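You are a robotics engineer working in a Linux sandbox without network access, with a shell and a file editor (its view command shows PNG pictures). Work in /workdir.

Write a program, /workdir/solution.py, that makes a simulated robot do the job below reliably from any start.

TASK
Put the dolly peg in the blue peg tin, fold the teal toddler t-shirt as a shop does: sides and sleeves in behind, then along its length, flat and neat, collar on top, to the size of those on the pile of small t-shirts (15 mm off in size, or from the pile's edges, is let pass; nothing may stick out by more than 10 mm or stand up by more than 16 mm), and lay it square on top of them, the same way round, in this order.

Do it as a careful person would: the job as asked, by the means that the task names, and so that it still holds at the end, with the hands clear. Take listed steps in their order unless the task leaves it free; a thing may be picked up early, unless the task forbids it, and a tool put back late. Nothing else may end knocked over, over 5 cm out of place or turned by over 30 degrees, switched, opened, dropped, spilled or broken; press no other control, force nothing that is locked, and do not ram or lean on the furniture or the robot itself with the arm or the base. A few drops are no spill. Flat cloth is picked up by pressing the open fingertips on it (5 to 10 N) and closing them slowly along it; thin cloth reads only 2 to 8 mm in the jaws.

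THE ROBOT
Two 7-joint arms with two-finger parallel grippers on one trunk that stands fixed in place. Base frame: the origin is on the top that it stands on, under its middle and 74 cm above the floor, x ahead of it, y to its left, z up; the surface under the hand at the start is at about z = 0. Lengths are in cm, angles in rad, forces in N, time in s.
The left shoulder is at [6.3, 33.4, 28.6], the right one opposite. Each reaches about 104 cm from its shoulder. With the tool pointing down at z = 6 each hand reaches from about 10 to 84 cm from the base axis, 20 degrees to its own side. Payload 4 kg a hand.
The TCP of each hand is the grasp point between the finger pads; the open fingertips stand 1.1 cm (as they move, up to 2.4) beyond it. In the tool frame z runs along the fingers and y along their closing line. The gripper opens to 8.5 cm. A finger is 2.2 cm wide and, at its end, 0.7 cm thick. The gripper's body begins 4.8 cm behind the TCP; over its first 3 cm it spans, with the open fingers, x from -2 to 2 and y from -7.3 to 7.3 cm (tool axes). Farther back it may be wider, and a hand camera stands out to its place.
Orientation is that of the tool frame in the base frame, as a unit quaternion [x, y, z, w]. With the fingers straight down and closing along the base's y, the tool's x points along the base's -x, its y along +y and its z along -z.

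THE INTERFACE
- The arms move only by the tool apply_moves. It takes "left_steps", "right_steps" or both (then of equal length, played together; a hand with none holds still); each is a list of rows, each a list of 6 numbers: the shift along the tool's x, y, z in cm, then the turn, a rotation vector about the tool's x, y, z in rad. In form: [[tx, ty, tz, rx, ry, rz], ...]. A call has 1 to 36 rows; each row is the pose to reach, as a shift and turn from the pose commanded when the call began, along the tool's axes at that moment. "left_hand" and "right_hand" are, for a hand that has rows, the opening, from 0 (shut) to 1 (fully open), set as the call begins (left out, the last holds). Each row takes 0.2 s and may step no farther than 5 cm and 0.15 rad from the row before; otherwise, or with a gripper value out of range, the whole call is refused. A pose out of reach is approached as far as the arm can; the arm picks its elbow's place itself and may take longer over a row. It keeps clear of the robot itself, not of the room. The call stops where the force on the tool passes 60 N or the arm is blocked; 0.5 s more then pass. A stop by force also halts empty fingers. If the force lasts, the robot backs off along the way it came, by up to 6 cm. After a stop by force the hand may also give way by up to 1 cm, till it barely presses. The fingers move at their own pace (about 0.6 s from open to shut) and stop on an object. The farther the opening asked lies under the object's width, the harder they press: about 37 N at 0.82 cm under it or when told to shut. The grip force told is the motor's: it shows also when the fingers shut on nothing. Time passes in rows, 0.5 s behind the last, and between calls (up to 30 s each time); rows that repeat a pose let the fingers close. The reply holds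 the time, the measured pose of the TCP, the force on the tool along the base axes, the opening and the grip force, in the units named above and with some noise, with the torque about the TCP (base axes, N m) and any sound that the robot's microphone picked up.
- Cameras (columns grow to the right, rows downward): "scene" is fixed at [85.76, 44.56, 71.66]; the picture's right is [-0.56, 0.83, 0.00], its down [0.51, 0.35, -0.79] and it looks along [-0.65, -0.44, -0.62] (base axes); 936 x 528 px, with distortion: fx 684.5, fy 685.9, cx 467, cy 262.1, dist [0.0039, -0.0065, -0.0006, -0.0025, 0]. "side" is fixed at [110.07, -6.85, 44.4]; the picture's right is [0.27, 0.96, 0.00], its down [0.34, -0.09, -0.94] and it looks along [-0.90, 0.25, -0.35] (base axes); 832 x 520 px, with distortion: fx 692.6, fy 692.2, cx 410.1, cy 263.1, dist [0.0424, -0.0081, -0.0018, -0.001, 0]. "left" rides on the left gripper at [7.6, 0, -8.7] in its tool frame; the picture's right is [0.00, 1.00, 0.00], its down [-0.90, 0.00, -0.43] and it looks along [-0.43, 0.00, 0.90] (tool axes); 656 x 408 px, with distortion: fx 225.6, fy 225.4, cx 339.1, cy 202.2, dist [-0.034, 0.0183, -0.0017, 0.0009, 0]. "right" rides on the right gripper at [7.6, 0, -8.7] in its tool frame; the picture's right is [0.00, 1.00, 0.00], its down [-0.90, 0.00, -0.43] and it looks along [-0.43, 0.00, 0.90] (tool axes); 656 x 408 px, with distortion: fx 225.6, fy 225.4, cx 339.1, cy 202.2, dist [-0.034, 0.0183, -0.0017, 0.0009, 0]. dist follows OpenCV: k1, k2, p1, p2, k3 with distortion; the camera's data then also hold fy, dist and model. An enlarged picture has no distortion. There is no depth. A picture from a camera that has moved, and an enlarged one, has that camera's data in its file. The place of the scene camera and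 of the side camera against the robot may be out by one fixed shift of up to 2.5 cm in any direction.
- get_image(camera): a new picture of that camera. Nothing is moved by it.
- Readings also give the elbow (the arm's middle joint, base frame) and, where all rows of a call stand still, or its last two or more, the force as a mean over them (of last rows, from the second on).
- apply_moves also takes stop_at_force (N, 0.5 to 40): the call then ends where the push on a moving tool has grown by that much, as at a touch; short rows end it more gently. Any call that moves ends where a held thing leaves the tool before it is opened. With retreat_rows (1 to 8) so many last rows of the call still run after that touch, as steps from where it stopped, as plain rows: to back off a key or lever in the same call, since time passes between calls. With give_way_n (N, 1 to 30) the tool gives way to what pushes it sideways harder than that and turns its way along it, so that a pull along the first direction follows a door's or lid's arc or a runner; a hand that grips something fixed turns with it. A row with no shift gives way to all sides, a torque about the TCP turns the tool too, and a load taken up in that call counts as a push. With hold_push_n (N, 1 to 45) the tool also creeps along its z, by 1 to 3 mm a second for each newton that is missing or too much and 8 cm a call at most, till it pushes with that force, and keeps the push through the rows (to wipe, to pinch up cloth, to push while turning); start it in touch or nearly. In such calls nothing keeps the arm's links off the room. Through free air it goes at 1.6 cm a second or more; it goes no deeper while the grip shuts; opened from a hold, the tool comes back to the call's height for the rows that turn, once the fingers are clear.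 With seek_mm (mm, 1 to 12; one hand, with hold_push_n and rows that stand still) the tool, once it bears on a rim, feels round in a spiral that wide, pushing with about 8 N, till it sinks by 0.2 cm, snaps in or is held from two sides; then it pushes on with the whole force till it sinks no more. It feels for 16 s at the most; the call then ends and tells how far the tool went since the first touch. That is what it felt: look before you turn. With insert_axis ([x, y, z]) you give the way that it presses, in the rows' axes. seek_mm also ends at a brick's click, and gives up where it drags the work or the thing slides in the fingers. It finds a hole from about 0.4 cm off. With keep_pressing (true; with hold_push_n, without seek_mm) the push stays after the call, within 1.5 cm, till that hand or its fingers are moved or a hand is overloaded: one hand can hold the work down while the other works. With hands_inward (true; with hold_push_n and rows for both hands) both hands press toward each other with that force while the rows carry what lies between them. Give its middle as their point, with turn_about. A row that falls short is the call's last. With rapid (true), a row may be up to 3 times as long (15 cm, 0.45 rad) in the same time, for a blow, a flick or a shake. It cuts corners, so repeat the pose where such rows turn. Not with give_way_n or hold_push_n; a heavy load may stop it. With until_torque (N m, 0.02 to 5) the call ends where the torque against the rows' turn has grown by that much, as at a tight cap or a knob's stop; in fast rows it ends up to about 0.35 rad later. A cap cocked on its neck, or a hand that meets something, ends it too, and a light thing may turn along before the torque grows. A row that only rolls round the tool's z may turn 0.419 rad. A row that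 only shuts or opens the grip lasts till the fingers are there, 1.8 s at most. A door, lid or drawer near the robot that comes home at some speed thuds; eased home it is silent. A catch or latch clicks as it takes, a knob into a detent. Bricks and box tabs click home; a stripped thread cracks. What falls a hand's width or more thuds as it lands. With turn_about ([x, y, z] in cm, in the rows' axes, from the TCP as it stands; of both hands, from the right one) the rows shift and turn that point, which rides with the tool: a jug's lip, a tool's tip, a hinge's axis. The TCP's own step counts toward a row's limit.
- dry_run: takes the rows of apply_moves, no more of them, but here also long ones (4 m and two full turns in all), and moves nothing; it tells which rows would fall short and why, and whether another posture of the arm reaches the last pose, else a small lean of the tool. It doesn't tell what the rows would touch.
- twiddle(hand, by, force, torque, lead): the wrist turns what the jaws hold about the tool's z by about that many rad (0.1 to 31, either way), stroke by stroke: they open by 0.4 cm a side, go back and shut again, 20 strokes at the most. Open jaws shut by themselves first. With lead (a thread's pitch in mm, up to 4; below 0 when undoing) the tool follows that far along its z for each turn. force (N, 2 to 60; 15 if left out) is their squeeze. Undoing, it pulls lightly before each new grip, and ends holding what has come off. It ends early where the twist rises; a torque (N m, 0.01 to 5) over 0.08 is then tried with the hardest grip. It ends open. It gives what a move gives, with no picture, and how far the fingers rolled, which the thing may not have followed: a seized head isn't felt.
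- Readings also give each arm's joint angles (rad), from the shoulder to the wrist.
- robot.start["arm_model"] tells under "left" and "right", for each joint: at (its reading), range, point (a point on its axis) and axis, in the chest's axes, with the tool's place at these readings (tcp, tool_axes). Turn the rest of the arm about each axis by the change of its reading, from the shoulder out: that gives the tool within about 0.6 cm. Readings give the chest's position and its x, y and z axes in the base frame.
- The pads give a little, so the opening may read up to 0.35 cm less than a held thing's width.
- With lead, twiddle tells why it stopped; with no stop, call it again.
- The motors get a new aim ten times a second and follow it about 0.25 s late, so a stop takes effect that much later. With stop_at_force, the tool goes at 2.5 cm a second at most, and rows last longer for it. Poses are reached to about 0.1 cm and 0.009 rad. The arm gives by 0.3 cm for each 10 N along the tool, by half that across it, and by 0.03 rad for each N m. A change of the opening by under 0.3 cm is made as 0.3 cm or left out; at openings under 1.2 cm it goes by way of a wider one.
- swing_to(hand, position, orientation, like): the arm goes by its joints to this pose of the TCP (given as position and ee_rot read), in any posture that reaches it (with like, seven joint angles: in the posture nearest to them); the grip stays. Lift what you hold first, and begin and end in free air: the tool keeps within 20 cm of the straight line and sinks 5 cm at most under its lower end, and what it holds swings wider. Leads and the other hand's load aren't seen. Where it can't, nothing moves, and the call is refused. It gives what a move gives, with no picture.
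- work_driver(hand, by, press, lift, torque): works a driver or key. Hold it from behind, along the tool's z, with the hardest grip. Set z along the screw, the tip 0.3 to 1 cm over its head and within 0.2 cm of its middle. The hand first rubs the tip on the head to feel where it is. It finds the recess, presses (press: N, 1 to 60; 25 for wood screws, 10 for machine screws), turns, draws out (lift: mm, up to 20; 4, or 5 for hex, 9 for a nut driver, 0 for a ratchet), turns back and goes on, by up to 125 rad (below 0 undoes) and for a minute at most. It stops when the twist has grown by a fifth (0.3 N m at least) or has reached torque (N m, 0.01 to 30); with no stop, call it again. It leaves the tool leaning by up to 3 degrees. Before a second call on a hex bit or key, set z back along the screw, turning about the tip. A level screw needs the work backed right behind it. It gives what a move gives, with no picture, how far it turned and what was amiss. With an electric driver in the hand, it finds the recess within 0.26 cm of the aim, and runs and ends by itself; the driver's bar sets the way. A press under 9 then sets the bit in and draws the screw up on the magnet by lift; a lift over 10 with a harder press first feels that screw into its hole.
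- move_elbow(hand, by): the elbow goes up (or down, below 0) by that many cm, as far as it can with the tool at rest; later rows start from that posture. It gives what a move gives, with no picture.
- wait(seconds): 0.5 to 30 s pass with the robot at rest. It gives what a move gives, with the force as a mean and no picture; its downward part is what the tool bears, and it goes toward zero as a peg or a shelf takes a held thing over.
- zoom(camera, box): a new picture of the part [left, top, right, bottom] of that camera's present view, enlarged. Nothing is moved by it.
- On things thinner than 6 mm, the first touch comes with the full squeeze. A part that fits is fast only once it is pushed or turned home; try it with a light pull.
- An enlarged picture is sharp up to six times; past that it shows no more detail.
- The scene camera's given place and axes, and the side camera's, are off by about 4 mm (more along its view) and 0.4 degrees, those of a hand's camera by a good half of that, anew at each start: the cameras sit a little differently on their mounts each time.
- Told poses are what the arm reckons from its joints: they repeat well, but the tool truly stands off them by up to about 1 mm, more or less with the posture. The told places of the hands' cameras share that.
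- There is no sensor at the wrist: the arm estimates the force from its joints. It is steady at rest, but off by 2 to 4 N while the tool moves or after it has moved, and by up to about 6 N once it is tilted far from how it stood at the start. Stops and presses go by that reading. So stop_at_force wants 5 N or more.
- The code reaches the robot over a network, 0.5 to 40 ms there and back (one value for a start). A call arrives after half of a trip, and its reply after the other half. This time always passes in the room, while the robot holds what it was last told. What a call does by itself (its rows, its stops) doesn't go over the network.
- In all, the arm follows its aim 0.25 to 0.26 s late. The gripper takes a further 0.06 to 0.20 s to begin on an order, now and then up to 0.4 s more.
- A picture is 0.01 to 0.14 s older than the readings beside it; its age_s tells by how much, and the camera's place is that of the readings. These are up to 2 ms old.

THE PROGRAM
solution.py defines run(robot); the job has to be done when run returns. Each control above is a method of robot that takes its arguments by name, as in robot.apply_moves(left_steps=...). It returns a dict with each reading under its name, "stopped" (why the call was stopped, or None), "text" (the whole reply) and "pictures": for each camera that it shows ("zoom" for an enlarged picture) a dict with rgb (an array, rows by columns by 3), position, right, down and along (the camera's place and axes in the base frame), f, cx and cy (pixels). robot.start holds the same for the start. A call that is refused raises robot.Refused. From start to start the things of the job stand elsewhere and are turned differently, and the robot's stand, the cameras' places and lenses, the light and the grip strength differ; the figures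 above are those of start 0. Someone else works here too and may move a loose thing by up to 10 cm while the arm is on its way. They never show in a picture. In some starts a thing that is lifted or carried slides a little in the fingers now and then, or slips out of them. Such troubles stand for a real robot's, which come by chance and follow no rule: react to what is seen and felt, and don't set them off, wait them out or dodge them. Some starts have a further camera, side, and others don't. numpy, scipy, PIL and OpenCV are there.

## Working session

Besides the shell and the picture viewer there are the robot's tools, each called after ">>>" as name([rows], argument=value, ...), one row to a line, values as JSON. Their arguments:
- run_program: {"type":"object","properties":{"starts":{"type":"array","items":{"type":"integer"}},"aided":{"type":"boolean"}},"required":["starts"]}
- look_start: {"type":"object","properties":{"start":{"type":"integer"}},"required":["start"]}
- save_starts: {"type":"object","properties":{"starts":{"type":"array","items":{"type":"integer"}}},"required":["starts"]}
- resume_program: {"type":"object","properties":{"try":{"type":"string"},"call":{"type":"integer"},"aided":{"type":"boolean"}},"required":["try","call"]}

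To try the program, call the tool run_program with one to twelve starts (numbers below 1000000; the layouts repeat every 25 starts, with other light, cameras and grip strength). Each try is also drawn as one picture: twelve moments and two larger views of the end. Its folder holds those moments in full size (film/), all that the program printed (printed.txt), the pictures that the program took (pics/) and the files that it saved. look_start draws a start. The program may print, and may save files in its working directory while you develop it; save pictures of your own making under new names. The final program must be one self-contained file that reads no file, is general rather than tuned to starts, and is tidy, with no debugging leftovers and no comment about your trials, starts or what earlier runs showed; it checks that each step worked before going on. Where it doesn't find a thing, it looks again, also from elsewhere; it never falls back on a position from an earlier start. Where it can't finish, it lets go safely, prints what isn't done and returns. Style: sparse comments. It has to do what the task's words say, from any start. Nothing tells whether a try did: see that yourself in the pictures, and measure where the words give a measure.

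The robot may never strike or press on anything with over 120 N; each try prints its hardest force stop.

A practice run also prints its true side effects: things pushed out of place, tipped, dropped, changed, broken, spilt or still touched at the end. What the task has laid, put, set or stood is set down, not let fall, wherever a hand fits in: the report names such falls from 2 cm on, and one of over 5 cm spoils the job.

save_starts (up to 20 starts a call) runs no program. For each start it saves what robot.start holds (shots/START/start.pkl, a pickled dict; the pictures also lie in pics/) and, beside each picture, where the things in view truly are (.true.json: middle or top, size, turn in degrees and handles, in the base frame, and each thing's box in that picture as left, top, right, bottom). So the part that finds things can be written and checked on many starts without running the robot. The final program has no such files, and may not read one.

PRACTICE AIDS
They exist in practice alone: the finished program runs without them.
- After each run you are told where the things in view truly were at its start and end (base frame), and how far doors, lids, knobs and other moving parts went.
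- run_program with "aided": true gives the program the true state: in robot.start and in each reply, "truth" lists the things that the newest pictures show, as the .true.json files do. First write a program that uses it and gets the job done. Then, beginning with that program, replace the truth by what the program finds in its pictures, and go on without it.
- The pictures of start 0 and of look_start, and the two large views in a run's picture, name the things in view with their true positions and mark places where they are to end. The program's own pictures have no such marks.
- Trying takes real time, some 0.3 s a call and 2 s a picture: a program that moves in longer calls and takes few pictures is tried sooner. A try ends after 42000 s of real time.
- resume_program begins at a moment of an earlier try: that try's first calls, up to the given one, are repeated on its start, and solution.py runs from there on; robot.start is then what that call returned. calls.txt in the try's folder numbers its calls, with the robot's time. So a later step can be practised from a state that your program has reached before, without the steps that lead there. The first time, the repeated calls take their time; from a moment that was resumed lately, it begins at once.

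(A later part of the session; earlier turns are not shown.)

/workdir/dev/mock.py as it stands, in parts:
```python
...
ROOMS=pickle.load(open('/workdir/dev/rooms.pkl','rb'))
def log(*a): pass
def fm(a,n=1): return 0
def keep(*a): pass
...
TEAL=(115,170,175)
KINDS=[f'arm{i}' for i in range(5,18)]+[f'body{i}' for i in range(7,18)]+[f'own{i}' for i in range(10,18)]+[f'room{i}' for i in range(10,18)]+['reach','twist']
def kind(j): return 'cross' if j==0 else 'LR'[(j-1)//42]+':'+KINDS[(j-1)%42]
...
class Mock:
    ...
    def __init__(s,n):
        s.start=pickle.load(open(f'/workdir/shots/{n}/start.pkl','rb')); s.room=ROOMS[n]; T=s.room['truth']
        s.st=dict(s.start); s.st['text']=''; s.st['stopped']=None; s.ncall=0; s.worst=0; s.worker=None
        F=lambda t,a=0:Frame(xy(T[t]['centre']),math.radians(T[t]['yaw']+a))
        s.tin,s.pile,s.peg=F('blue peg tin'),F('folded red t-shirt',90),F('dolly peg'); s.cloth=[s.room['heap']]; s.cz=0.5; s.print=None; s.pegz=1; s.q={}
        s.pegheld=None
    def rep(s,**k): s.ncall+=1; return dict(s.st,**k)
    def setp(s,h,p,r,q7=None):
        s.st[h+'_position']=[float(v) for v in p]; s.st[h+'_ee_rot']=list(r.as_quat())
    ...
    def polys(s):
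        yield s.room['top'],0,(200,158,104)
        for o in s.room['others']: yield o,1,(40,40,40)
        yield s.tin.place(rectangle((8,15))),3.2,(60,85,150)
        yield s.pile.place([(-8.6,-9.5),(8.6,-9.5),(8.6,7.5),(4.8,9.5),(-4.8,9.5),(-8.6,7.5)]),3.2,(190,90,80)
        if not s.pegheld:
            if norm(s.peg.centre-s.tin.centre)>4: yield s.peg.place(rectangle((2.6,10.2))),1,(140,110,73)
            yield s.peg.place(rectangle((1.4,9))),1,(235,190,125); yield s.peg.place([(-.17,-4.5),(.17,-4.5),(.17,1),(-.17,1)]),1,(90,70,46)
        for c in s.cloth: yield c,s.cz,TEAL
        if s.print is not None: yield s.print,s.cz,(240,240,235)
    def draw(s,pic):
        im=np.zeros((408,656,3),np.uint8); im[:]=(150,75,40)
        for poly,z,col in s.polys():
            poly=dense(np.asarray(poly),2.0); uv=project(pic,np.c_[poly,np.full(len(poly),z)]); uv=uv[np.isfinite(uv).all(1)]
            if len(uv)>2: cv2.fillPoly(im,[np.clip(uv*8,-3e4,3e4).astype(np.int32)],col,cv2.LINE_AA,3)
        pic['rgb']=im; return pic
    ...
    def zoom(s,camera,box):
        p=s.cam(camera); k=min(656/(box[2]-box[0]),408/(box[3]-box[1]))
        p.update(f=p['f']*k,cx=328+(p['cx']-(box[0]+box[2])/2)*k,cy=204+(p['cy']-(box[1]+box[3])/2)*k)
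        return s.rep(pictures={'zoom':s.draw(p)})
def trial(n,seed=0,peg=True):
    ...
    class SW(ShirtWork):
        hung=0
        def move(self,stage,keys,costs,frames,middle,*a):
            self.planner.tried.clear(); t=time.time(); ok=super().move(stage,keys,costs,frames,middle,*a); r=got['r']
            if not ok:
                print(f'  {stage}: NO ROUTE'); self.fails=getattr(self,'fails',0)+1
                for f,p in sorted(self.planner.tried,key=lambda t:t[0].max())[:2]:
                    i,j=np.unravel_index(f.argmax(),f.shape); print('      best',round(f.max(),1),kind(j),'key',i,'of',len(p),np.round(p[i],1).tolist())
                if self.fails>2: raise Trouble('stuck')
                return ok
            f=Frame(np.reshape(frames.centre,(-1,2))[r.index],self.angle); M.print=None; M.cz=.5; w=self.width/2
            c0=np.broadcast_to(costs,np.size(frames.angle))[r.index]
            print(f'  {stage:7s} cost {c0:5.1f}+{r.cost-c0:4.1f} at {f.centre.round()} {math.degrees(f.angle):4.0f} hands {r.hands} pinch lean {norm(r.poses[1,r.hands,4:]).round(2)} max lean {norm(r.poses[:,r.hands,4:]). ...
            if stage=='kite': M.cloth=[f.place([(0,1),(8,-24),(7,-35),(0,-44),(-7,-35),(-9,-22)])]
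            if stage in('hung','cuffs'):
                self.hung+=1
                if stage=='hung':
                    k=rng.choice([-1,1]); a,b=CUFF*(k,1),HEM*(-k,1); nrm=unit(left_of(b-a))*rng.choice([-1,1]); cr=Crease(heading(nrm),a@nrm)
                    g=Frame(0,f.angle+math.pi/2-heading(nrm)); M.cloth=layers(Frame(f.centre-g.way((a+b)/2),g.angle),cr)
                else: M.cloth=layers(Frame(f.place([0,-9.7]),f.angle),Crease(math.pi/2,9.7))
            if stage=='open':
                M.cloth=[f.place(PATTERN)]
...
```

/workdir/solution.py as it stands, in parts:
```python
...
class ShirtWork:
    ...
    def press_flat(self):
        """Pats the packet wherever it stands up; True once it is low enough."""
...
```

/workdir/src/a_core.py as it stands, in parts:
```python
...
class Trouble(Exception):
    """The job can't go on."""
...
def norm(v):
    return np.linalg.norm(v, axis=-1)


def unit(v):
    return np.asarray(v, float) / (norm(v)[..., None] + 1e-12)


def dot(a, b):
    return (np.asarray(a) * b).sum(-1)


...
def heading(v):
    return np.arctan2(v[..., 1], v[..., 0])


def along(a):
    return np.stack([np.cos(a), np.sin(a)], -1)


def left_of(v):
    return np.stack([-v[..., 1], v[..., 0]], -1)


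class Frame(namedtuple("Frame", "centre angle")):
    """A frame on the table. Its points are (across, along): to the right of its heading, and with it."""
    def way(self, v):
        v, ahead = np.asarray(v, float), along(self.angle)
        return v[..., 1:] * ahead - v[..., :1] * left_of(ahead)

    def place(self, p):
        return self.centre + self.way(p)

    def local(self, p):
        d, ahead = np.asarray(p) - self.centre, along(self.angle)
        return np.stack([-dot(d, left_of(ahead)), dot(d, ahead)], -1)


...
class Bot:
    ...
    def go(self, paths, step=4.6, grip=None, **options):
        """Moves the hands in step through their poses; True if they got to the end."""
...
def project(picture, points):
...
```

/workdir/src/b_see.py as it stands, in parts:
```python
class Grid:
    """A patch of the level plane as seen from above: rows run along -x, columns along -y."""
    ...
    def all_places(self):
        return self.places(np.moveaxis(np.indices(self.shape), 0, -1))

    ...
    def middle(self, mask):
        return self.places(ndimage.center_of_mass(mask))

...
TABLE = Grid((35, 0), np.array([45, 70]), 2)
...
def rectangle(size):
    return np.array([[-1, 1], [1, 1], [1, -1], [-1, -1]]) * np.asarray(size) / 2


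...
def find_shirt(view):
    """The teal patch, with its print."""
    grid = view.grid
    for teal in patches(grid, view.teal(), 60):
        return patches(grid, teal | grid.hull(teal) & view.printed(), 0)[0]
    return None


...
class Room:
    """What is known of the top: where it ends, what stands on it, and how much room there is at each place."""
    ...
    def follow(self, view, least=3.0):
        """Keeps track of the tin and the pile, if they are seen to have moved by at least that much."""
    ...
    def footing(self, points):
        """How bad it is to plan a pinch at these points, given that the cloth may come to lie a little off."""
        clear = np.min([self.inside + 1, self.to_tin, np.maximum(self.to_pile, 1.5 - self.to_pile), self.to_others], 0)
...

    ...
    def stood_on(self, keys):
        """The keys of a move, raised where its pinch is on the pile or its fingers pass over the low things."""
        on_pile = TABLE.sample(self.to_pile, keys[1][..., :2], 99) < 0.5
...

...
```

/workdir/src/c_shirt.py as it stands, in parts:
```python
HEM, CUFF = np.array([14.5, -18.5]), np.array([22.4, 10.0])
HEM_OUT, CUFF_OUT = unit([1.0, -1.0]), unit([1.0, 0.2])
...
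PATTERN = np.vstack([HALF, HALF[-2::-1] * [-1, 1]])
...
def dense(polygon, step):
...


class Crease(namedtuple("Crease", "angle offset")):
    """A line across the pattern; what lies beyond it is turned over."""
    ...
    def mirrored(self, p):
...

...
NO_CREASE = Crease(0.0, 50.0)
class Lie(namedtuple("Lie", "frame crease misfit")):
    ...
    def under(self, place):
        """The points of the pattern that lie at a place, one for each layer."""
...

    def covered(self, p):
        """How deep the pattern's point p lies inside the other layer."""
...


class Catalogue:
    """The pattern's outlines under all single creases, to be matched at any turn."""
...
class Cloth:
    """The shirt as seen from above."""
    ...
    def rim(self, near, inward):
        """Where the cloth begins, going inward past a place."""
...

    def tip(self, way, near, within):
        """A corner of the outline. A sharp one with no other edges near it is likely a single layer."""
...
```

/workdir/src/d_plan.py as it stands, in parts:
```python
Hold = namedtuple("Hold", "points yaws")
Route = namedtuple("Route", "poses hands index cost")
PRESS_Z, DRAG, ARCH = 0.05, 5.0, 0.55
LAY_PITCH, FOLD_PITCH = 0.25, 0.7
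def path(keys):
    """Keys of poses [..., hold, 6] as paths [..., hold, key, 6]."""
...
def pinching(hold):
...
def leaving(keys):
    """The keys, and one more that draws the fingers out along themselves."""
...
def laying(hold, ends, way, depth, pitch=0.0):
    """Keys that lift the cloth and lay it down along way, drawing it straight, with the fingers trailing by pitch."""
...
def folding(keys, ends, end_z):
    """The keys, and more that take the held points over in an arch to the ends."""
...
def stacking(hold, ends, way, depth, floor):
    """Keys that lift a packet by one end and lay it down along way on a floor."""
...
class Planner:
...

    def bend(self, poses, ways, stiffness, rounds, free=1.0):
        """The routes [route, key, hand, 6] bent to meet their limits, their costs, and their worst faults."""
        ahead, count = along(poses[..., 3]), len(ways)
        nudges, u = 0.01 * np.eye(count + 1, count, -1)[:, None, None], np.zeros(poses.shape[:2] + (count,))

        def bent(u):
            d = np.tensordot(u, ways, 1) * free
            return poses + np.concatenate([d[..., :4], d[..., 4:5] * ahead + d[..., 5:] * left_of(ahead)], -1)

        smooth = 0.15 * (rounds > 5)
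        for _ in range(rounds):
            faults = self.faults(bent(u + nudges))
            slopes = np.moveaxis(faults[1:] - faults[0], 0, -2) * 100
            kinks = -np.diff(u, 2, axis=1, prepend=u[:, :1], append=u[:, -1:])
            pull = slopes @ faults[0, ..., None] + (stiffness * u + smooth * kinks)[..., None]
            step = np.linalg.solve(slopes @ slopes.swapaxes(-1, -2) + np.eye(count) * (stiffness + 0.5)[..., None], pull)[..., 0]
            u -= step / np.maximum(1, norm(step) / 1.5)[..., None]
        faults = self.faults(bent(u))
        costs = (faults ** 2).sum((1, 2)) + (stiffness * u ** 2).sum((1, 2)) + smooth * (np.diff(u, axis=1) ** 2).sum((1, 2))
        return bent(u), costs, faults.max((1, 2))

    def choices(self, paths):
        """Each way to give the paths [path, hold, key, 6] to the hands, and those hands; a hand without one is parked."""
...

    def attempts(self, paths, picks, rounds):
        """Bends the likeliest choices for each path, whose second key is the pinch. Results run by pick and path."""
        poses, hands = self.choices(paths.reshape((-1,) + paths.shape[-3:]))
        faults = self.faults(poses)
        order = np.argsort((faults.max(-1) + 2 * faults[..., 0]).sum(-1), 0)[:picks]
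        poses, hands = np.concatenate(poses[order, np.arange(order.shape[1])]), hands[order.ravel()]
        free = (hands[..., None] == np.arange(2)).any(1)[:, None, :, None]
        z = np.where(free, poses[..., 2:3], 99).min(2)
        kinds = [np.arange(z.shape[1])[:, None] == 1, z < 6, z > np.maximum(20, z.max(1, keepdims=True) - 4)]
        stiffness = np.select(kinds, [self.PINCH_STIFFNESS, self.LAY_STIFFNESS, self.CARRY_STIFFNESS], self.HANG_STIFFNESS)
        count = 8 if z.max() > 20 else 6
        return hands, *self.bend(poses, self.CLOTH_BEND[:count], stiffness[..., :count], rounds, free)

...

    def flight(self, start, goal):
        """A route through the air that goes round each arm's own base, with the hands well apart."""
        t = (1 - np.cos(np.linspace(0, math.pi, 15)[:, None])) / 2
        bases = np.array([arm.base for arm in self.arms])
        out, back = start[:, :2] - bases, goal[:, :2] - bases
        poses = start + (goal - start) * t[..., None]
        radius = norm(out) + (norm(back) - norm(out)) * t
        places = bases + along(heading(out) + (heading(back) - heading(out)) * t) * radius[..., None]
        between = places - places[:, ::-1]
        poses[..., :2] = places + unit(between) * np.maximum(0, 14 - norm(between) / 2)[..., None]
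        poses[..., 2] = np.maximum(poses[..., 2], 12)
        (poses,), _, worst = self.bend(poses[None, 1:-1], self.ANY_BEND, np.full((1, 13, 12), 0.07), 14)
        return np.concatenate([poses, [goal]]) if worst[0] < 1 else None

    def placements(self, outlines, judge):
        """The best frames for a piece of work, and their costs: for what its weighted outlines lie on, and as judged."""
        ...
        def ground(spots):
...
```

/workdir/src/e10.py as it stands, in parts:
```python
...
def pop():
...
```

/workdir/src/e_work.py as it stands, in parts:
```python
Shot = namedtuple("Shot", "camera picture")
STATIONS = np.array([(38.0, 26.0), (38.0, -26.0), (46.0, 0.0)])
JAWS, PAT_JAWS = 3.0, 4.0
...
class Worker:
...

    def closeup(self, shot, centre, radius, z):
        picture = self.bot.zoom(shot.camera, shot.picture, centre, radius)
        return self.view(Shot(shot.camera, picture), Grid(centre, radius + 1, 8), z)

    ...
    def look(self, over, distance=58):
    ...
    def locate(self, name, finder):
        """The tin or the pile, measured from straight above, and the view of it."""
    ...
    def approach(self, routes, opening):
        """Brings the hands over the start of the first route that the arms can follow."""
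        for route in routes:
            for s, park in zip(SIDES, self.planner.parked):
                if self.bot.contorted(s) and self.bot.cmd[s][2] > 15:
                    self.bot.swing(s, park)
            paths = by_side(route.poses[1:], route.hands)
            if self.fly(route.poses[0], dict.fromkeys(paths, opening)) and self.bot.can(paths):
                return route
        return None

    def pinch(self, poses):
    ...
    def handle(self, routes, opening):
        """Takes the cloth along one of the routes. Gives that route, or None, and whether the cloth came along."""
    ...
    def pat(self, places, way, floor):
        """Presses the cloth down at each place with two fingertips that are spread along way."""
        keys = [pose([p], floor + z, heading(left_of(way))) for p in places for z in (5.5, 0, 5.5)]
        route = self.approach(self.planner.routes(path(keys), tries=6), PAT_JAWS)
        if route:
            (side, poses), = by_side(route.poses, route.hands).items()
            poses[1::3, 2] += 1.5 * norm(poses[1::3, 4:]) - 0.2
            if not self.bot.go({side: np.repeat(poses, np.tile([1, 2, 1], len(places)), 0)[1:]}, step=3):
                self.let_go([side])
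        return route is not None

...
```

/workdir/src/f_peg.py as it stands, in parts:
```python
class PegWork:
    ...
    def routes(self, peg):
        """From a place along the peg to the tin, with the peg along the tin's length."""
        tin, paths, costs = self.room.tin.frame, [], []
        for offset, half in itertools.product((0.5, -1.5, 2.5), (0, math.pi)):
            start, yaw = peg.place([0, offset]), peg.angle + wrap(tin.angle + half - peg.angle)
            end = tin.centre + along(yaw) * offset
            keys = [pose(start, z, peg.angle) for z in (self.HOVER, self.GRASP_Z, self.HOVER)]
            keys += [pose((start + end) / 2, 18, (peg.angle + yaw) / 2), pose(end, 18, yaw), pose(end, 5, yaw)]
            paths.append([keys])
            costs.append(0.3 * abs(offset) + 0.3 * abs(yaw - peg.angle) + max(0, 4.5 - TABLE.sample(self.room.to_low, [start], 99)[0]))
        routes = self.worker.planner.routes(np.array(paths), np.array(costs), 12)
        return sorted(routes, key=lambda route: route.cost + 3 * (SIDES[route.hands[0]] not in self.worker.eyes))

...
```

View /workdir/v/s.jpg

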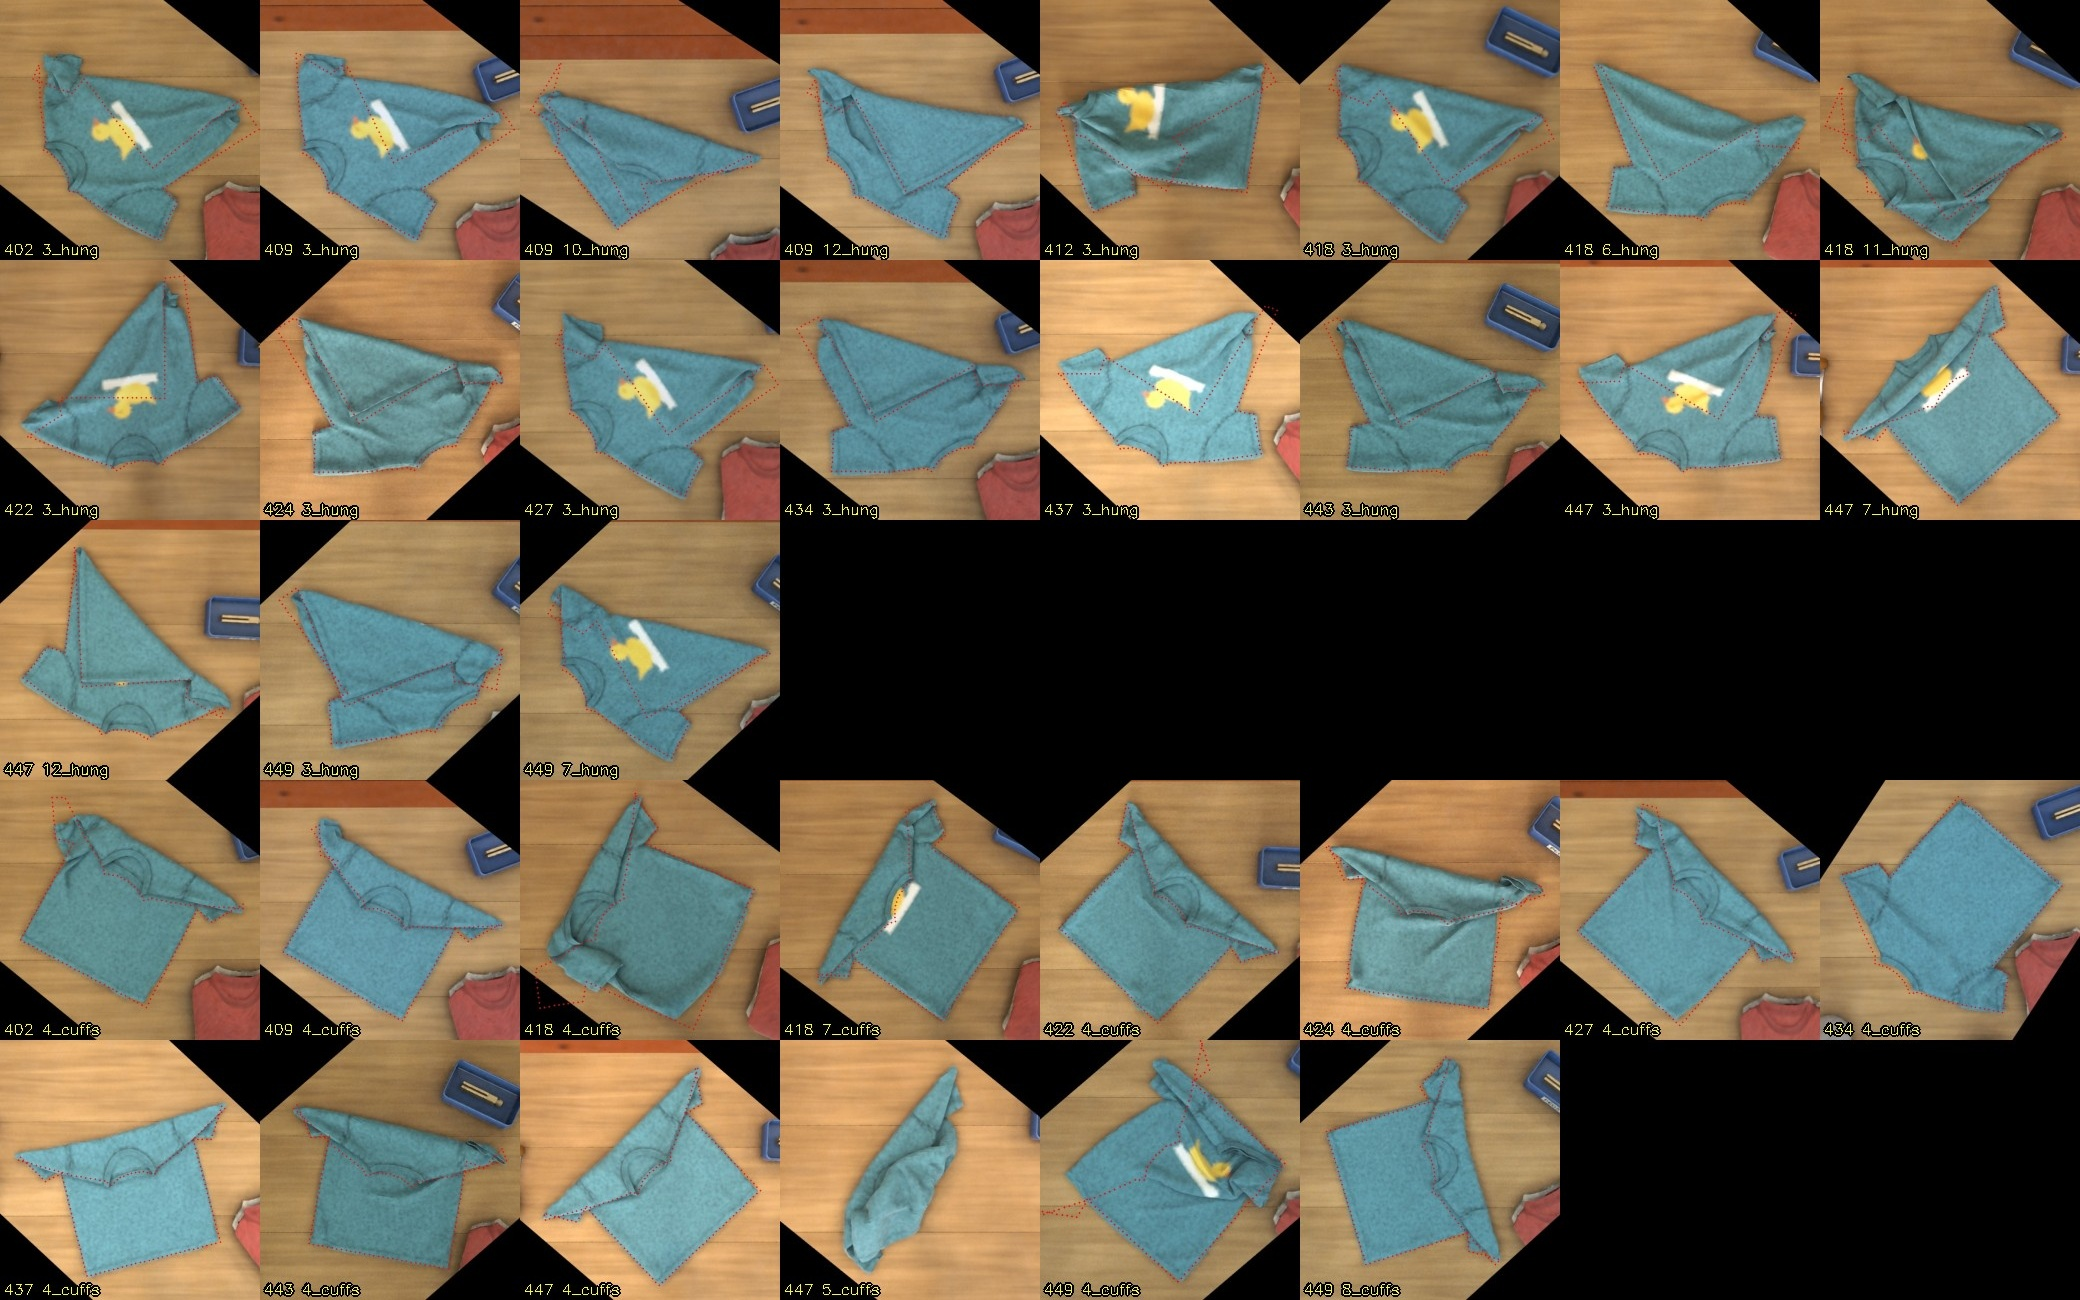

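```bash
cd /workdir; python3 - <<'E'
p='/workdir/src/d_plan.py'; s=open(p).read()
s=s.replace('''    def bend(self, poses, ways, stiffness, rounds, free=1.0):''','''    def bend(self, poses, ways, stiffness, free=1.0, rough=False):''')
s=s.replace('''        smooth = 0.15 * (rounds > 5)
''','''        rounds, smooth = (4, 0.0) if rough else (14, 0.15)
''')
a=s.index("    def attempts"); b=s.index("    def flight")
s=s[:a]+'''    def attempts(self, keys, picks, rough):
        """Bends the likeliest choices for each path through the keys. Results run by pick, then by path."""
        kept = np.arange(len(keys))[1::2] if rough else np.arange(len(keys))
        paths = path(keys)[..., kept, :]
        poses, hands = self.choices(paths.reshape((-1,) + paths.shape[-3:]))
        faults = self.faults(poses)
        order = np.argsort((faults.max(-1) + 2 * faults[..., 0]).sum(-1), 0)[:picks]
        poses, hands = np.concatenate(poses[order, np.arange(order.shape[1])]), hands[order.ravel()]
        free = (hands[..., None] == np.arange(2)).any(1)[:, None, :, None]
        z = np.where(free, poses[..., 2:3], 99).min(2)
        kinds = [kept[:, None] == 1, z < 6, z > np.maximum(20, z.max(1, keepdims=True) - 4)]
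        stiffness = np.select(kinds, [self.PINCH_STIFFNESS, self.LAY_STIFFNESS, self.CARRY_STIFFNESS], self.HANG_STIFFNESS)
        count = 8 if z.max() > 20 else 6
        return hands, *self.bend(poses, self.CLOTH_BEND[:count], stiffness[..., :count], free, rough)

    def strain(self, keys):
        """A quick guess at the cost of each path through the keys, of which the second is the pinch."""
        _, _, costs, worst = self.attempts(keys, 2, True)
        return (costs + 5 * np.maximum(0, worst - 1)).reshape((2,) + path(keys).shape[:-3]).min(0)

    def routes(self, keys, costs=0.0):
        """Safe routes along any of the paths through the keys, the cheapest first."""
        costs = np.broadcast_to(costs, path(keys).shape[:-3]).ravel()
        hands, poses, bends, worst = self.attempts(keys, 3 if len(costs) > 6 else 8, False)
        index = np.arange(len(hands)) % len(costs)
        costs = costs[index] + bends
        self.tried += [(self.faults(q), q) for q in poses[np.argsort(worst)[:3]]]  # DEV
        return [Route(poses[i], tuple(hands[i].tolist()), index[i], costs[i]) for i in np.argsort(costs) if worst[i] < 1]

'''+s[b:]
s=s.replace("np.full((1, 13, 12), 0.07), 14)","np.full((1, 13, 12), 0.07))")
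open(p,'w').write(s)

p='/workdir/src/e_work.py'; s=open(p).read()
s=s.replace("self.planner.routes(path(keys), tries=6)","self.planner.routes(keys)")
s=s.replace("        for route in routes:\n            for s, park","        for route in routes[:10]:\n            for s, park")
open(p,'w').write(s)
p='/workdir/src/f_peg.py'; s=open(p).read()
s=s.replace("            paths.append([keys])","            paths.append(keys)")
s=s.replace("self.worker.planner.routes(np.array(paths), np.array(costs), 12)","self.worker.planner.routes(list(np.swapaxes(paths, 0, 1)[:, :, None]), costs)")
open(p,'w').write(s)
E
cat > src/g_fold.py <<'E'


Move = namedtuple("Move", "poses hands cost stage frame")
CORNERS, OUTS = np.array([HEM, CUFF]), np.array([HEM_OUT, CUFF_OUT])
SIDE_RIMS, SIDE_IN = np.array([(14.45, -16.7), (21.45, 8.5)]), unit(left_of(CUFF - HEM))
KITE = np.array([(2, 1), (9, -22), (9, -36), (3, -46), (-3, -46), (-9, -36), (-9, -22), (-2, 1)])
BOTH, LENGTH = np.array([-1, 1]), np.ptp(PATTERN[:, 1])
TIP_INSET, EDGE_INSET, GRIP_X = 1.4, 0.6, 6.8
PACKET_INSET, PACKET_JAWS = 1.8, 5.0
# How far the cloth comes to lie beyond the fingers, and how much the packet grows on its way.
FIRST_LEAD, SIDE_LEAD, HEM_LEAD, PACKET_LEAD, GROWTH = 2.5, 2.0, 3.6, 4.8, np.array([0.9, 1.0])
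SLACK, THICKNESS = 1.3, 3.0


def hold_tips(tips):
    return Hold(np.array([tip.point - TIP_INSET * tip.out for tip in tips]), np.array([heading(tip.out) for tip in tips]))


def hold_rim(points, inward, inset=EDGE_INSET):
    """The hold with the jaws across the cloth's rim."""
    return Hold(points + inset * inward, heading(left_of(inward)))


def hold_corners(cloth, tips):
    """The hold at the ends of the rim that runs between two corners."""
    a, b = (tip.point for tip in tips)
    inward = unit(left_of(b - a))
    inward *= np.sign(dot(inward, cloth.middle - a))
    return hold_rim(np.array([cloth.rim(p + 1.8 * unit(q - p), inward) for p, q in ((a, b), (b, a))]), inward)


def hold_side(frames, side):
    return hold_rim(frames.place(SIDE_RIMS * (side, 1)), frames.way([SIDE_IN * (side, 1)]))


def side_crease(side, offset):
    return Crease(math.pi * (side < 0), offset)


def both_ways(frames, half, y):
    """The ends of a level hold in the frames, in either order."""
    return np.array([frames.place([(-k * half, y), (k * half, y)]) for k in BOTH])


class ShirtWork:
    """Spreads, folds and stacks the shirt, with a look at it before each move."""

    def __init__(self, worker, shots):
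        self.worker, self.room, self.planner = worker, worker.room, worker.planner
        self.catalogue = Catalogue()
        seen = [mask for mask in (find_shirt(worker.view(shot, TABLE, 1.0)) for shot in shots) if mask is not None]
        self.place = TABLE.middle(max(seen, key=np.sum)) if seen else STATIONS[2]
        self.pile = worker.locate("pile", find_pile)[0]
        self.size = self.pile.size + 0.5
        self.width, self.length = self.size - GROWTH
        self.stage, self.angle = "heap", 0.0

    def run(self):
        for _ in range(90):
            cloth = self.see()
            block = cloth.block(self.angle)
            if self.stage == "stacked" and self.fits(block, self.size) and self.is_square(block):
                if self.press_flat() and self.is_square(self.see().block(self.angle)):
                    return
                self.stage = "heap"
            elif self.stage in ("packet", "stacked") and self.fits(block, self.size - GROWTH / 2):
                self.stack(cloth, block)
            elif self.stage in ("strip", "packet") and self.fits(block, (self.width, LENGTH)):
                self.fold_length(cloth, block)
            else:
                self.open_or_fold(cloth)
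        raise Trouble("the t-shirt would not lie neatly folded on the pile")

    def see(self):
        places = [self.place] + list(STATIONS)
        for tries in range(7):
            if not places:
                break
            over = places.pop(0)
            shot = self.worker.look(over)
            self.room.follow(self.worker.view(shot, TABLE, 3.2))
            z = {"heap": 1.0, "packet": 1.2, "stacked": Room.LOW + 1.0}.get(self.stage, 0.5)
            mask = find_shirt(self.worker.view(shot, TABLE, z))
            if mask is None:
                continue
            centre, radius = cv2.minEnclosingCircle(TABLE.outline(mask).astype(np.float32))
            self.place = np.array(centre)
            if norm(self.place - over) + radius > 29 and tries < 4:
                places.insert(0, self.place)
                continue
            view = self.worker.closeup(shot, self.place, radius + 3, z, self.stage not in ("strip", "packet", "stacked"))
            if (mask := find_shirt(view)) is not None:
                return Cloth(view, mask)
        raise Trouble("the t-shirt is not found")

    def fits(self, block, size):
        return max(np.abs(block.size - size).max(), block.ragged) < SLACK

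    def is_square(self, block):
        corners = self.pile.frame.local(block.frame.place(rectangle(block.size)))
        return np.abs(corners - rectangle(self.size)).max() < SLACK

    def strain(self, keys):
        return self.planner.strain(self.room.stood_on(keys))

    def outlook(self, keys):
        """The cost of a later move."""
        return self.strain(keys) + self.room.footing(keys[1][..., :2])

    def moves(self, stage, keys, frames, middle, costs=0.0):
        """The safe moves through the keys; frames and middle tell where each would leave the shirt."""
        places, angles = frames.place([middle]).reshape(-1, 2), np.ravel(frames.angle)
        return [Move(r.poses, r.hands, r.cost, stage, Frame(places[r.index % len(angles)], angles[r.index % len(angles)]))
                for r in self.planner.routes(self.room.stood_on(leaving(keys)), costs)]

    def lays(self, stage, hold, outlines, keys, later, middle):
        """The moves that lay the shirt where there is room for it; keys and later costs are functions of its frames."""
        if self.strain(pinching(hold)) > 30:
            log('        out of reach', stage, fm(hold.points), fm(self.strain(pinching(hold))))  # DEV
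            return []
        frames, costs = self.planner.placements(outlines, lambda f: np.atleast_2d(self.strain(keys(f))).min(0) + later(f))
        self.parts = frames, costs, np.atleast_2d(self.strain(keys(frames))).min(0), later(frames)  # DEV
        return self.moves(stage, keys(frames), frames, middle, costs)

    def make(self, moves, opening=JAWS):
        """Makes the cheapest move that the arms can follow; False if there is none."""
        move, done = self.worker.handle(sorted(moves, key=lambda move: move.cost), opening)
        if done:
            self.stage, (self.place, self.angle) = move.stage, move.frame
        return move is not None

    def open_or_fold(self, cloth):
        lie = cloth.lie(self.catalogue)
        if lie.misfit < 1.2 and cloth.area > 620:
            if self.stage in ("side", "strip") and self.is_half_folded(cloth, lie) and self.make(self.fold_side(cloth, lie)):
                return
            if self.spread(cloth, lie):
                return
        tips = cloth.tips()
        if self.stage == "kite" and tips:
            ends = [max(tips, key=lambda tip: tip.merit + 0.4 * end * dot(tip.point, along(self.angle))) for end in BOTH]
            span = norm(ends[0].point - ends[1].point)
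            if span > 39.5 and self.make(self.hang(hold_tips(ends), span - 2 * TIP_INSET + 0.5, "hung")):
                return
            tips = ends[:1] + tips
        else:
            trail = -along(self.angle) * (0.08 if self.stage in ("hung", "cuffs") else 0)
            tips.sort(key=lambda tip: self.planner.chance.normal(0, 0.25) - tip.merit - dot(tip.point, trail))
        if not any(self.make(self.take_tip(hold_tips([tip]))) for tip in tips):
            raise Trouble("no corner of the t-shirt is in reach")

    def take_tip(self, hold):
        """Hangs the shirt from one corner and lays it out, so that its tail is the corner farthest from that."""
        return self.lays("kite", hold, [(KITE, 1), (rectangle((6, DRAG)) - (0, 46 + DRAG / 2), 0.3)],
                         lambda f: laying(hold, f.centre, along(f.angle), 46),
                         lambda f: self.outlook(pinching(Hold(f.place([(0, 0), (0, -42)]), f.angle))), (0, -21))

    def hang(self, hold, span, stage):
        """Hangs the shirt from two far corners and lays it out, which leaves one crease between them."""
        def later(frames):
            if stage == "cuffs":
                return self.outlook(pinching(hold_rim(frames.place([(-12.7, -28), (12.7, -28)]), along(frames.angle))))
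            cuffs = [Hold(frames.place([(k * half, 0), (-k * 12, -25)]), frames.angle + [math.pi / 2, -k * 0.6]) for k in BOTH]
            return np.mean([self.outlook(pinching(both)) for both in cuffs], 0)

        half = span / 2
        outline = np.array([(half + 1, 1), (half, -6), (15, -12), (14, -28), (-14, -28), (-15, -12), (-half, -6), (-half - 1, 1)])
        return self.lays(stage, hold, [(outline, 1), (rectangle((26, DRAG)) - (0, 28 + DRAG / 2), 0.2)],
                         lambda f: laying(hold, both_ways(f, half, 0), along(f.angle), 29), later, (0, -10))

    def side_tips(self, cloth, lie, side):
        places = lie.place(CORNERS * (side, 1))
        outs = unit(places - lie.place((CORNERS - 2 * OUTS) * (side, 1)))
        return [cloth.tip(out, place, 4) for out, place in zip(outs, places)]

    def span(self, lie, hold):
        """How far apart the hands may go without straining any layer that they hold."""
        a, b = (lie.under(point) for point in hold.points)
        return norm(a[:, None] - b).min()

    def spread(self, cloth, lie):
        """Hangs the shirt from two free corners that have its crease fall open."""
        tips = {side: self.side_tips(cloth, lie, side) for side in BOTH}
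        miss = {side: norm([tip.point for tip in tips[side]] - lie.place(CORNERS * (side, 1))) for side in BOTH}
        cover = {side: np.array([lie.covered(p) for p in CORNERS * (side, 1)]) for side in BOTH}
        creased, fall = lie.crease is not NO_CREASE, along(lie.crease.angle)
        log('        corners miss', fm(list(miss.values())), 'cover', fm(list(cover.values())), 'creased', creased)  # DEV
        free = [side for side in BOTH if cover[side][0] < -1 and miss[side][0] < 3.5]
        holds = {side: hold_corners(cloth, tips[side]) for side in free
                 if cover[side][1] < 1 and (not creased or dot(fall, SIDE_IN * (side, 1)) > 0.6)}
        leads = {side: -side if cloth.print_area > 12 else side for side in BOTH}
        clean = [side for side in holds if miss[side].max() < 2 and lie.misfit < 0.7]
        if self.make([move for side in clean for move in self.first_fold(holds[side], leads[side])]):
            return True
        if self.make([move for side in holds for move in self.take_side(holds[side], self.span(lie, holds[side]), leads[side])]):
            return True
        if len(free) == 2 and (not creased or fall[1] > -0.3):
            hem = hold_corners(cloth, [tips[side][0] for side in BOTH])
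            if self.make(self.take_hem(hem, self.span(lie, hem))):
                return True
        cuffs = hold_tips([tips[side][1] for side in BOTH])
        return (max(cover[side][1] for side in BOTH) < 2 and self.stage != "cuffs"
                and self.make(self.hang(cuffs, self.span(lie, cuffs), "cuffs")))

    def open_lays(self, hold, keys):
        def later(frames):
            sides = np.sort([self.outlook(pinching(hold_side(frames, side))) for side in BOTH], 0)
            return sides[0] + 0.2 * np.minimum(sides[1], 25)

        return self.lays("open", hold, [(np.clip(PATTERN, (-HEM[0], -99), (HEM[0], 99)), 0.7), (PATTERN, 0.3)], keys, later, (0, 0))

    def take_hem(self, hold, span):
        """Hangs the shirt from its hem and lays it out."""
        return self.open_lays(hold, lambda f: laying(hold, both_ways(f, span / 2, HEM[1] + 1.5), -along(f.angle), 39, LAY_PITCH))

    def take_side(self, hold, span, lead):
        """Hangs the shirt from a hem corner and a cuff, and lays it face down with that side on the lead."""
        held = (SIDE_RIMS[0] + EDGE_INSET * SIDE_IN + np.outer((0, span), unit(CUFF - HEM))) * (lead, 1)
        return self.open_lays(hold, lambda f: laying(hold, f.place(held), -f.way([SIDE_IN * (lead, 1)]), 42, LAY_PITCH))

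    def first_fold(self, hold, lead):
        """Lays the shirt face down by one side, and folds that side in without letting go."""
        def keys(frames):
            laid = laying(hold, frames.place(held), -frames.way([SIDE_IN * (lead, 1)]), 42)
            return folding(laid, frames.place(side_crease(lead, self.width / 2 + FIRST_LEAD / 2).mirrored(held)), 1.4)

        def later(frames):
            hem, waist = (frames.place([(-GRIP_X, y), (GRIP_X, y)]) for y in (HEM[1], 0))
            return (self.outlook(self.side_fold(hold_side(frames, -lead), frames, side_crease(-lead, self.width / 2)))
                    + self.strain(self.length_fold(hem, frames, PATTERN[:, 1].max()))
                    + self.strain(self.onto_pile(waist, frames, True)[:6]))

        held, half = (SIDE_RIMS + EDGE_INSET * SIDE_IN) * (lead, 1), self.width / 2
        outlines = [(np.clip(PATTERN, (-half, -99), (half, 99)), 6), (np.minimum(PATTERN * (lead, 1), (-half, 99)) * (lead, 1), 0.7),
                    (np.maximum(PATTERN, (half, -99)) * (lead, 1), 0.3), (np.array([(-14, 3), (-23, 4), (-27, 11), (-14, 15)]) * (lead, 1), 0.15)]
        return self.lays("side", hold, outlines, keys, later, (-4 * lead, 0))

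    def is_half_folded(self, cloth, lie):
        return (lie.misfit < 0.5 and cloth.print_area < 8 and abs(math.sin(lie.crease.angle)) < 0.08
                and abs(lie.crease.offset - self.width / 2) < 1.6)

    def side_fold(self, hold, frame, crease):
        ends = crease._replace(offset=crease.offset + SIDE_LEAD / 2).mirrored(frame.local(hold.points))
        return folding(pinching(hold), frame.place(ends), 1.4)

    def fold_side(self, cloth, lie):
        hold = hold_corners(cloth, self.side_tips(cloth, lie, -int(np.sign(math.cos(lie.crease.angle)))))
        crease = Crease(lie.crease.angle + math.pi, self.width - lie.crease.offset)
        return self.moves("strip", self.side_fold(hold, lie.frame, crease), lie.frame, (0, 0))

    def length_fold(self, rims, frame, top):
        hold = hold_rim(rims, along(frame.angle))
        ends = Crease(math.pi / 2, top - self.length - HEM_LEAD / 2).mirrored(frame.local(hold.points))
        return folding(pinching(hold), frame.place(ends), 2.0)

    def foot(self, cloth, block):
        """Two points on the rim at the block's foot."""
        places = block.frame.place([(side * GRIP_X, -block.size[1] / 2) for side in BOTH])
        return np.array([cloth.rim(place, along(block.frame.angle)) for place in places])

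    def fold_length(self, cloth, block):
        """Folds the hem up to the shoulders."""
        keys = self.length_fold(self.foot(cloth, block), block.frame, block.size[1] / 2)
        if not self.make(self.moves("packet", keys, block.frame, (0, self.length / 2))):
            self.stage = "heap"

    def onto_pile(self, rims, frame, turn_over):
        ends = self.pile.frame.place([(side * GRIP_X, PACKET_LEAD - self.size[1] / 2) for side in (-BOTH if turn_over else BOTH)])
        return stacking(hold_rim(rims, along(frame.angle), PACKET_INSET), ends, -along(self.pile.frame.angle), 19, Room.LOW)

    def stack(self, cloth, block):
        """Takes the packet by its fold, so that both halves are held, and lays it collar up on the pile."""
        if self.stage == "packet":
            self.pile = self.worker.locate("pile", find_pile)[0]
        keys = self.onto_pile(self.foot(cloth, block), block.frame, cloth.print_area < 20)
        if not self.make(self.moves("stacked", keys, self.pile.frame, (0, 0)), PACKET_JAWS):
            self.stage = "heap"

E
sed -n '/    def press_flat/,/return over.max() < THICKNESS$/p' old2/g_fold.py >> src/g_fold.py
python3 - <<'E'
p='/workdir/src/g_fold.py'; s=open(p).read()
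s=s.replace("(np.minimum(PATTERN * (lead, 1), (-half, 99)) * (lead, 1), 0.7)","(np.minimum(PATTERN, (-half, 99)) * (lead, 1), 0.7)")
s=s.replace("self.strain(self.onto_pile(waist, frames, True)[:6])","self.strain(self.onto_pile(waist, frames, True))")
open(p,'w').write(s)
p='/workdir/src/e_work.py'; s=open(p).read()
s=s.replace('''    def closeup(self, shot, centre, radius, z):
        picture = self.bot.zoom(shot.camera, shot.picture, centre, radius)
        return self.view(Shot(shot.camera, picture), Grid(centre, radius + 1, 8), z)''','''    def closeup(self, shot, centre, radius, z, draped=False):
        picture, grid = self.bot.zoom(shot.camera, shot.picture, centre, radius), Grid(centre, radius + 1, 8)
        return self.view(Shot(shot.camera, picture), grid, z + draped * self.room.ground(grid.all_places()))''')
open(p,'w').write(s)
p='/workdir/dev/mock.py'; s=open(p).read()
s=s.replace("+['reach','twist']","+['reach','twist','lean']").replace("//42","//43").replace("%42","%43")
a=s.index("        def move(self"); b=s.index("            if stage=='kite'")
s=s[:a]+'''        def moves(self,stage,keys,frames,middle,costs=0.0):
            self.planner.tried.clear(); r=super().moves(stage,keys,frames,middle,costs)
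            if not r:
                print(f'  {stage}: NO ROUTE'); self.fails=getattr(self,'fails',0)+1
                for f,p in sorted(self.planner.tried,key=lambda t:t[0].max())[:2]:
                    i,j=np.unravel_index(f.argmax(),f.shape); print('      best',round(float(f.max()),1),kind(j),'key',i,'of',len(p),np.round(p[i],1).tolist())
                if self.fails>4: raise Trouble('stuck')
            for m in r:
                i=int(np.argmin(np.abs(np.ravel(frames.angle)-m.frame.angle)))
                got[id(m)]=(middle,'' if np.ndim(costs)==0 else f'(ground {self.parts[1][i]-self.parts[2][i]-self.parts[3][i]:.0f} own {self.parts[2][i]:.0f} later {self.parts[3][i]:.0f})',m.cost-(costs[i] if np.ndim(costs) else 0))
            return r
        def make(self,moves,*a):
            ok=super().make(moves,*a); r=got['r']; t=time.time()-got.get('t',t0); 
            if not ok: return ok
            got['t']=time.time(); stage=r.stage; middle,parts,own=got[id(r)]
            f=Frame(r.frame.centre-r.frame.way(middle),self.angle); M.print=None; M.cz=.5; w=self.width/2
            print(f'  {stage:7s} {own:5.1f} {parts} at {f.centre.round()} {math.degrees(f.angle):4.0f} hands {r.hands} pinch lean {norm(r.poses[1,r.hands,4:]).round(2)} max {norm(r.poses[:,r.hands,4:]).max(0).round(2)} end {norm(r.poses[-2,r.hands,4:]).round(2)} {t:.1f}s')
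'''+s[b:]
s=s.replace("def log(*a): pass","def log(*a):\n    if 'reach' in a[0]: print(*a)").replace("def fm(a,n=1): return 0","def fm(a,n=1): return np.round(a,n).tolist()")
s=s.replace("        s.pegheld=None\n    def rep","        s.pegheld=None\n        if 'notin' in sys.argv: s.tin=Frame(np.array([200.,0]),0)\n    def rep")
s=s.replace("        for c in s.cloth: yield c,s.cz,TEAL","        for c in s.cloth: yield c,s.cz,TEAL").replace("poly=dense(np.asarray(poly),2.0); uv=project(pic,np.c_[poly,np.full(len(poly),z)])","poly=dense(np.asarray(poly),1.0); uv=project(pic,np.c_[poly,np.full(len(poly),z)+(s.worker.room.ground(poly) if z==.5 else 0)])")
s=s.replace("        if not s.pegheld:","        if not s.pegheld and 'nopeg' not in sys.argv:")
open(p,'w').write(s)
E
export OMP_NUM_THREADS=1 OPENBLAS_NUM_THREADS=1; (timeout 500 python3 dev/mock.py x 1,2 nopeg > /tmp/ma.txt 2>&1 &  timeout 500 python3 dev/mock.py x 0,5 nopeg > /tmp/mb.txt 2>&1; wait); cat /tmp/ma.txt /tmp/mb.txt
```

```text
layout 1
  kite      0.2 (ground 0 own 0 later 0) at [ 30. -24.]  270 hands (0,) pinch lean [0.] max [0.22] end [0.01] 3.8s
  hung      0.1 (ground 1 own 0 later 0) at [37. -4.]  316 hands (0, 1) pinch lean [0. 0.] max [0.   0.12] end [0.   0.12] 6.5s
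  cuffs     0.1 (ground 1 own 0 later 0) at [34. -4.]  305 hands (1, 0) pinch lean [0.01 0.  ] max [0.16 0.  ] end [0.16 0.  ] 5.9s
  open      0.4 (ground 2 own 0 later 0) at [24.  7.]  293 hands (0, 1) pinch lean [0.06 0.  ] max [0.28 0.22] end [0.24 0.19] 6.5s
  side      1.8 (ground 2 own 1 later 3) at [26. 10.]  300 hands (0, 1) pinch lean [0.03 0.01] max [0.92 0.58] end [0.92 0.56] 15.4s
  strip     2.2  at [26. 10.]  300 hands (0, 1) pinch lean [0.32 0.  ] max [0.72 0.69] end [0.72 0.69] 0.5s
  packet    1.6  at [26.  9.]  300 hands (0, 1) pinch lean [0.28 0.03] max [0.6 0.6] end [0.59 0.55] 0.3s
  stacked   3.2  at [ 48. -10.]   69 hands (1, 0) pinch lean [0.02 0.03] max [0.11 0.15] end [0.03 0.03] 0.4s
1 done calls 163 sim 232 cpu 40
layout 2
  kite      0.1 (ground 0 own 0 later 0) at [61. -4.]  350 hands (1,) pinch lean [0.] max [0.22] end [0.] 4.0s
  hung      0.0 (ground 0 own 0 later 0) at [49.  1.]  339 hands (0, 1) pinch lean [0. 0.] max [0.04 0.08] end [0. 0.] 6.9s
  cuffs     0.0 (ground 0 own 0 later 0) at [53.  3.]  345 hands (1, 0) pinch lean [0. 0.] max [0.   0.01] end [0.   0.01] 6.6s
  open      0.0 (ground 0 own 0 later 0) at [38.  5.]  133 hands (0, 1) pinch lean [0.01 0.  ] max [0.23 0.25] end [0.21 0.25] 6.7s
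  side      0.1 (ground 0 own 0 later 1) at [43.  2.]  124 hands (1, 0) pinch lean [0. 0.] max [0.7 0.7] end [0.7 0.7] 17.9s
  strip     0.0  at [43.  2.]  124 hands (1, 0) pinch lean [0. 0.] max [0.66 0.7 ] end [0.66 0.7 ] 0.5s
  packet    0.8  at [43.  3.]  124 hands (1, 0) pinch lean [0.11 0.1 ] max [0.54 0.67] end [0.53 0.67] 0.3s
  stacked   1.0  at [ 22. -18.]   -1 hands (1, 0) pinch lean [0.11 0.1 ] max [0.4  0.17] end [0.4  0.15] 0.4s
2 done calls 160 sim 224 cpu 44
layout 0
  kite      0.5 (ground 1 own 0 later 0) at [51. -6.]  342 hands (0,) pinch lean [0.08] max [0.22] end [0.] 4.1s
  hung      0.3 (ground 5 own 0 later 1) at [36. 10.]   18 hands (0, 1) pinch lean [0. 0.] max [0.27 0.07] end [0.08 0.01] 6.6s
  cuffs     1.9 (ground 4 own 1 later 0) at [7. 3.]  195 hands (1, 0) pinch lean [0.   0.11] max [0.22 0.54] end [0.22 0.5 ] 5.9s
   FAULT 6.4 L:reach [[12.8, 29.1, 8.3, 2.7, -0.4, -0.2], [35.2, 17.8, 8.3, 2.7, -0.1, -0.1]]
  open      0.8 (ground 6 own 0 later 1) at [21. 17.]  243 hands (1, 0) pinch lean [0.   0.01] max [0.14 0.53] end [0.04 0.45] 6.5s
  side: NO ROUTE
      best 10.2 L:reach key 3 of 19 [[17.7, 38.4, 46.0, 0.9, 0.1, 0.1], [0.2, 19.0, 46.0, 4.0, -0.0, 0.2]]
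      best 10.3 L:reach key 3 of 19 [[17.7, 38.3, 46.0, 0.9, 0.1, 0.0], [0.2, 18.9, 46.0, 7.1, -0.0, 0.1]]
  side      1.4 (ground 5 own 1 later 6) at [23. 15.]  246 hands (0, 1) pinch lean [0. 0.] max [0.7 0.7] end [0.7 0.7] 15.8s
  strip     1.5  at [23. 14.]  247 hands (0, 1) pinch lean [0. 0.] max [0.38 0.69] end [0.36 0.69] 0.5s
  packet    4.5  at [23. 14.]  246 hands (1, 0) pinch lean [0.34 0.24] max [0.59 0.52] end [0.59 0.52] 0.3s
  stacked   1.5  at [ 28. -19.]   25 hands (1, 0) pinch lean [0.08 0.16] max [0.1  0.45] end [0.1  0.19] 0.4s
0 done calls 160 sim 232 cpu 41
layout 5
  kite      1.1 (ground 2 own 1 later 0) at [51.  8.]   -4 hands (1,) pinch lean [0.2] max [0.23] end [0.01] 3.9s
  hung      0.7 (ground 3 own 0 later 1) at [18.  1.]  231 hands (1, 0) pinch lean [0.   0.01] max [0.3  0.36] end [0.01 0.18] 6.8s
  cuffs     1.3 (ground 3 own 1 later 0) at [17.  0.]  225 hands (0, 1) pinch lean [0.17 0.  ] max [0.35 0.23] end [0.24 0.01] 6.4s
  open      0.4 (ground 5 own 0 later 0) at [26. 10.]  224 hands (1, 0) pinch lean [0.   0.12] max [0.23 0.26] end [0.21 0.25] 6.9s
  side      0.9 (ground 5 own 1 later 13) at [20. 17.]  224 hands (0, 1) pinch lean [0.1  0.01] max [0.7  0.66] end [0.7  0.66] 18.0s
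  strip     0.8  at [20. 17.]  224 hands (0, 1) pinch lean [0. 0.] max [0.68 0.6 ] end [0.64 0.58] 0.5s
  packet    4.5  at [19. 17.]  224 hands (1, 0) pinch lean [0.2  0.11] max [0.45 0.81] end [0.29 0.64] 0.3s
  stacked   3.1  at [ 17. -13.]   31 hands (1, 0) pinch lean [0.2  0.34] max [0.28 0.34] end [0.28 0.09] 0.4s
5 done calls 164 sim 239 cpu 44
```

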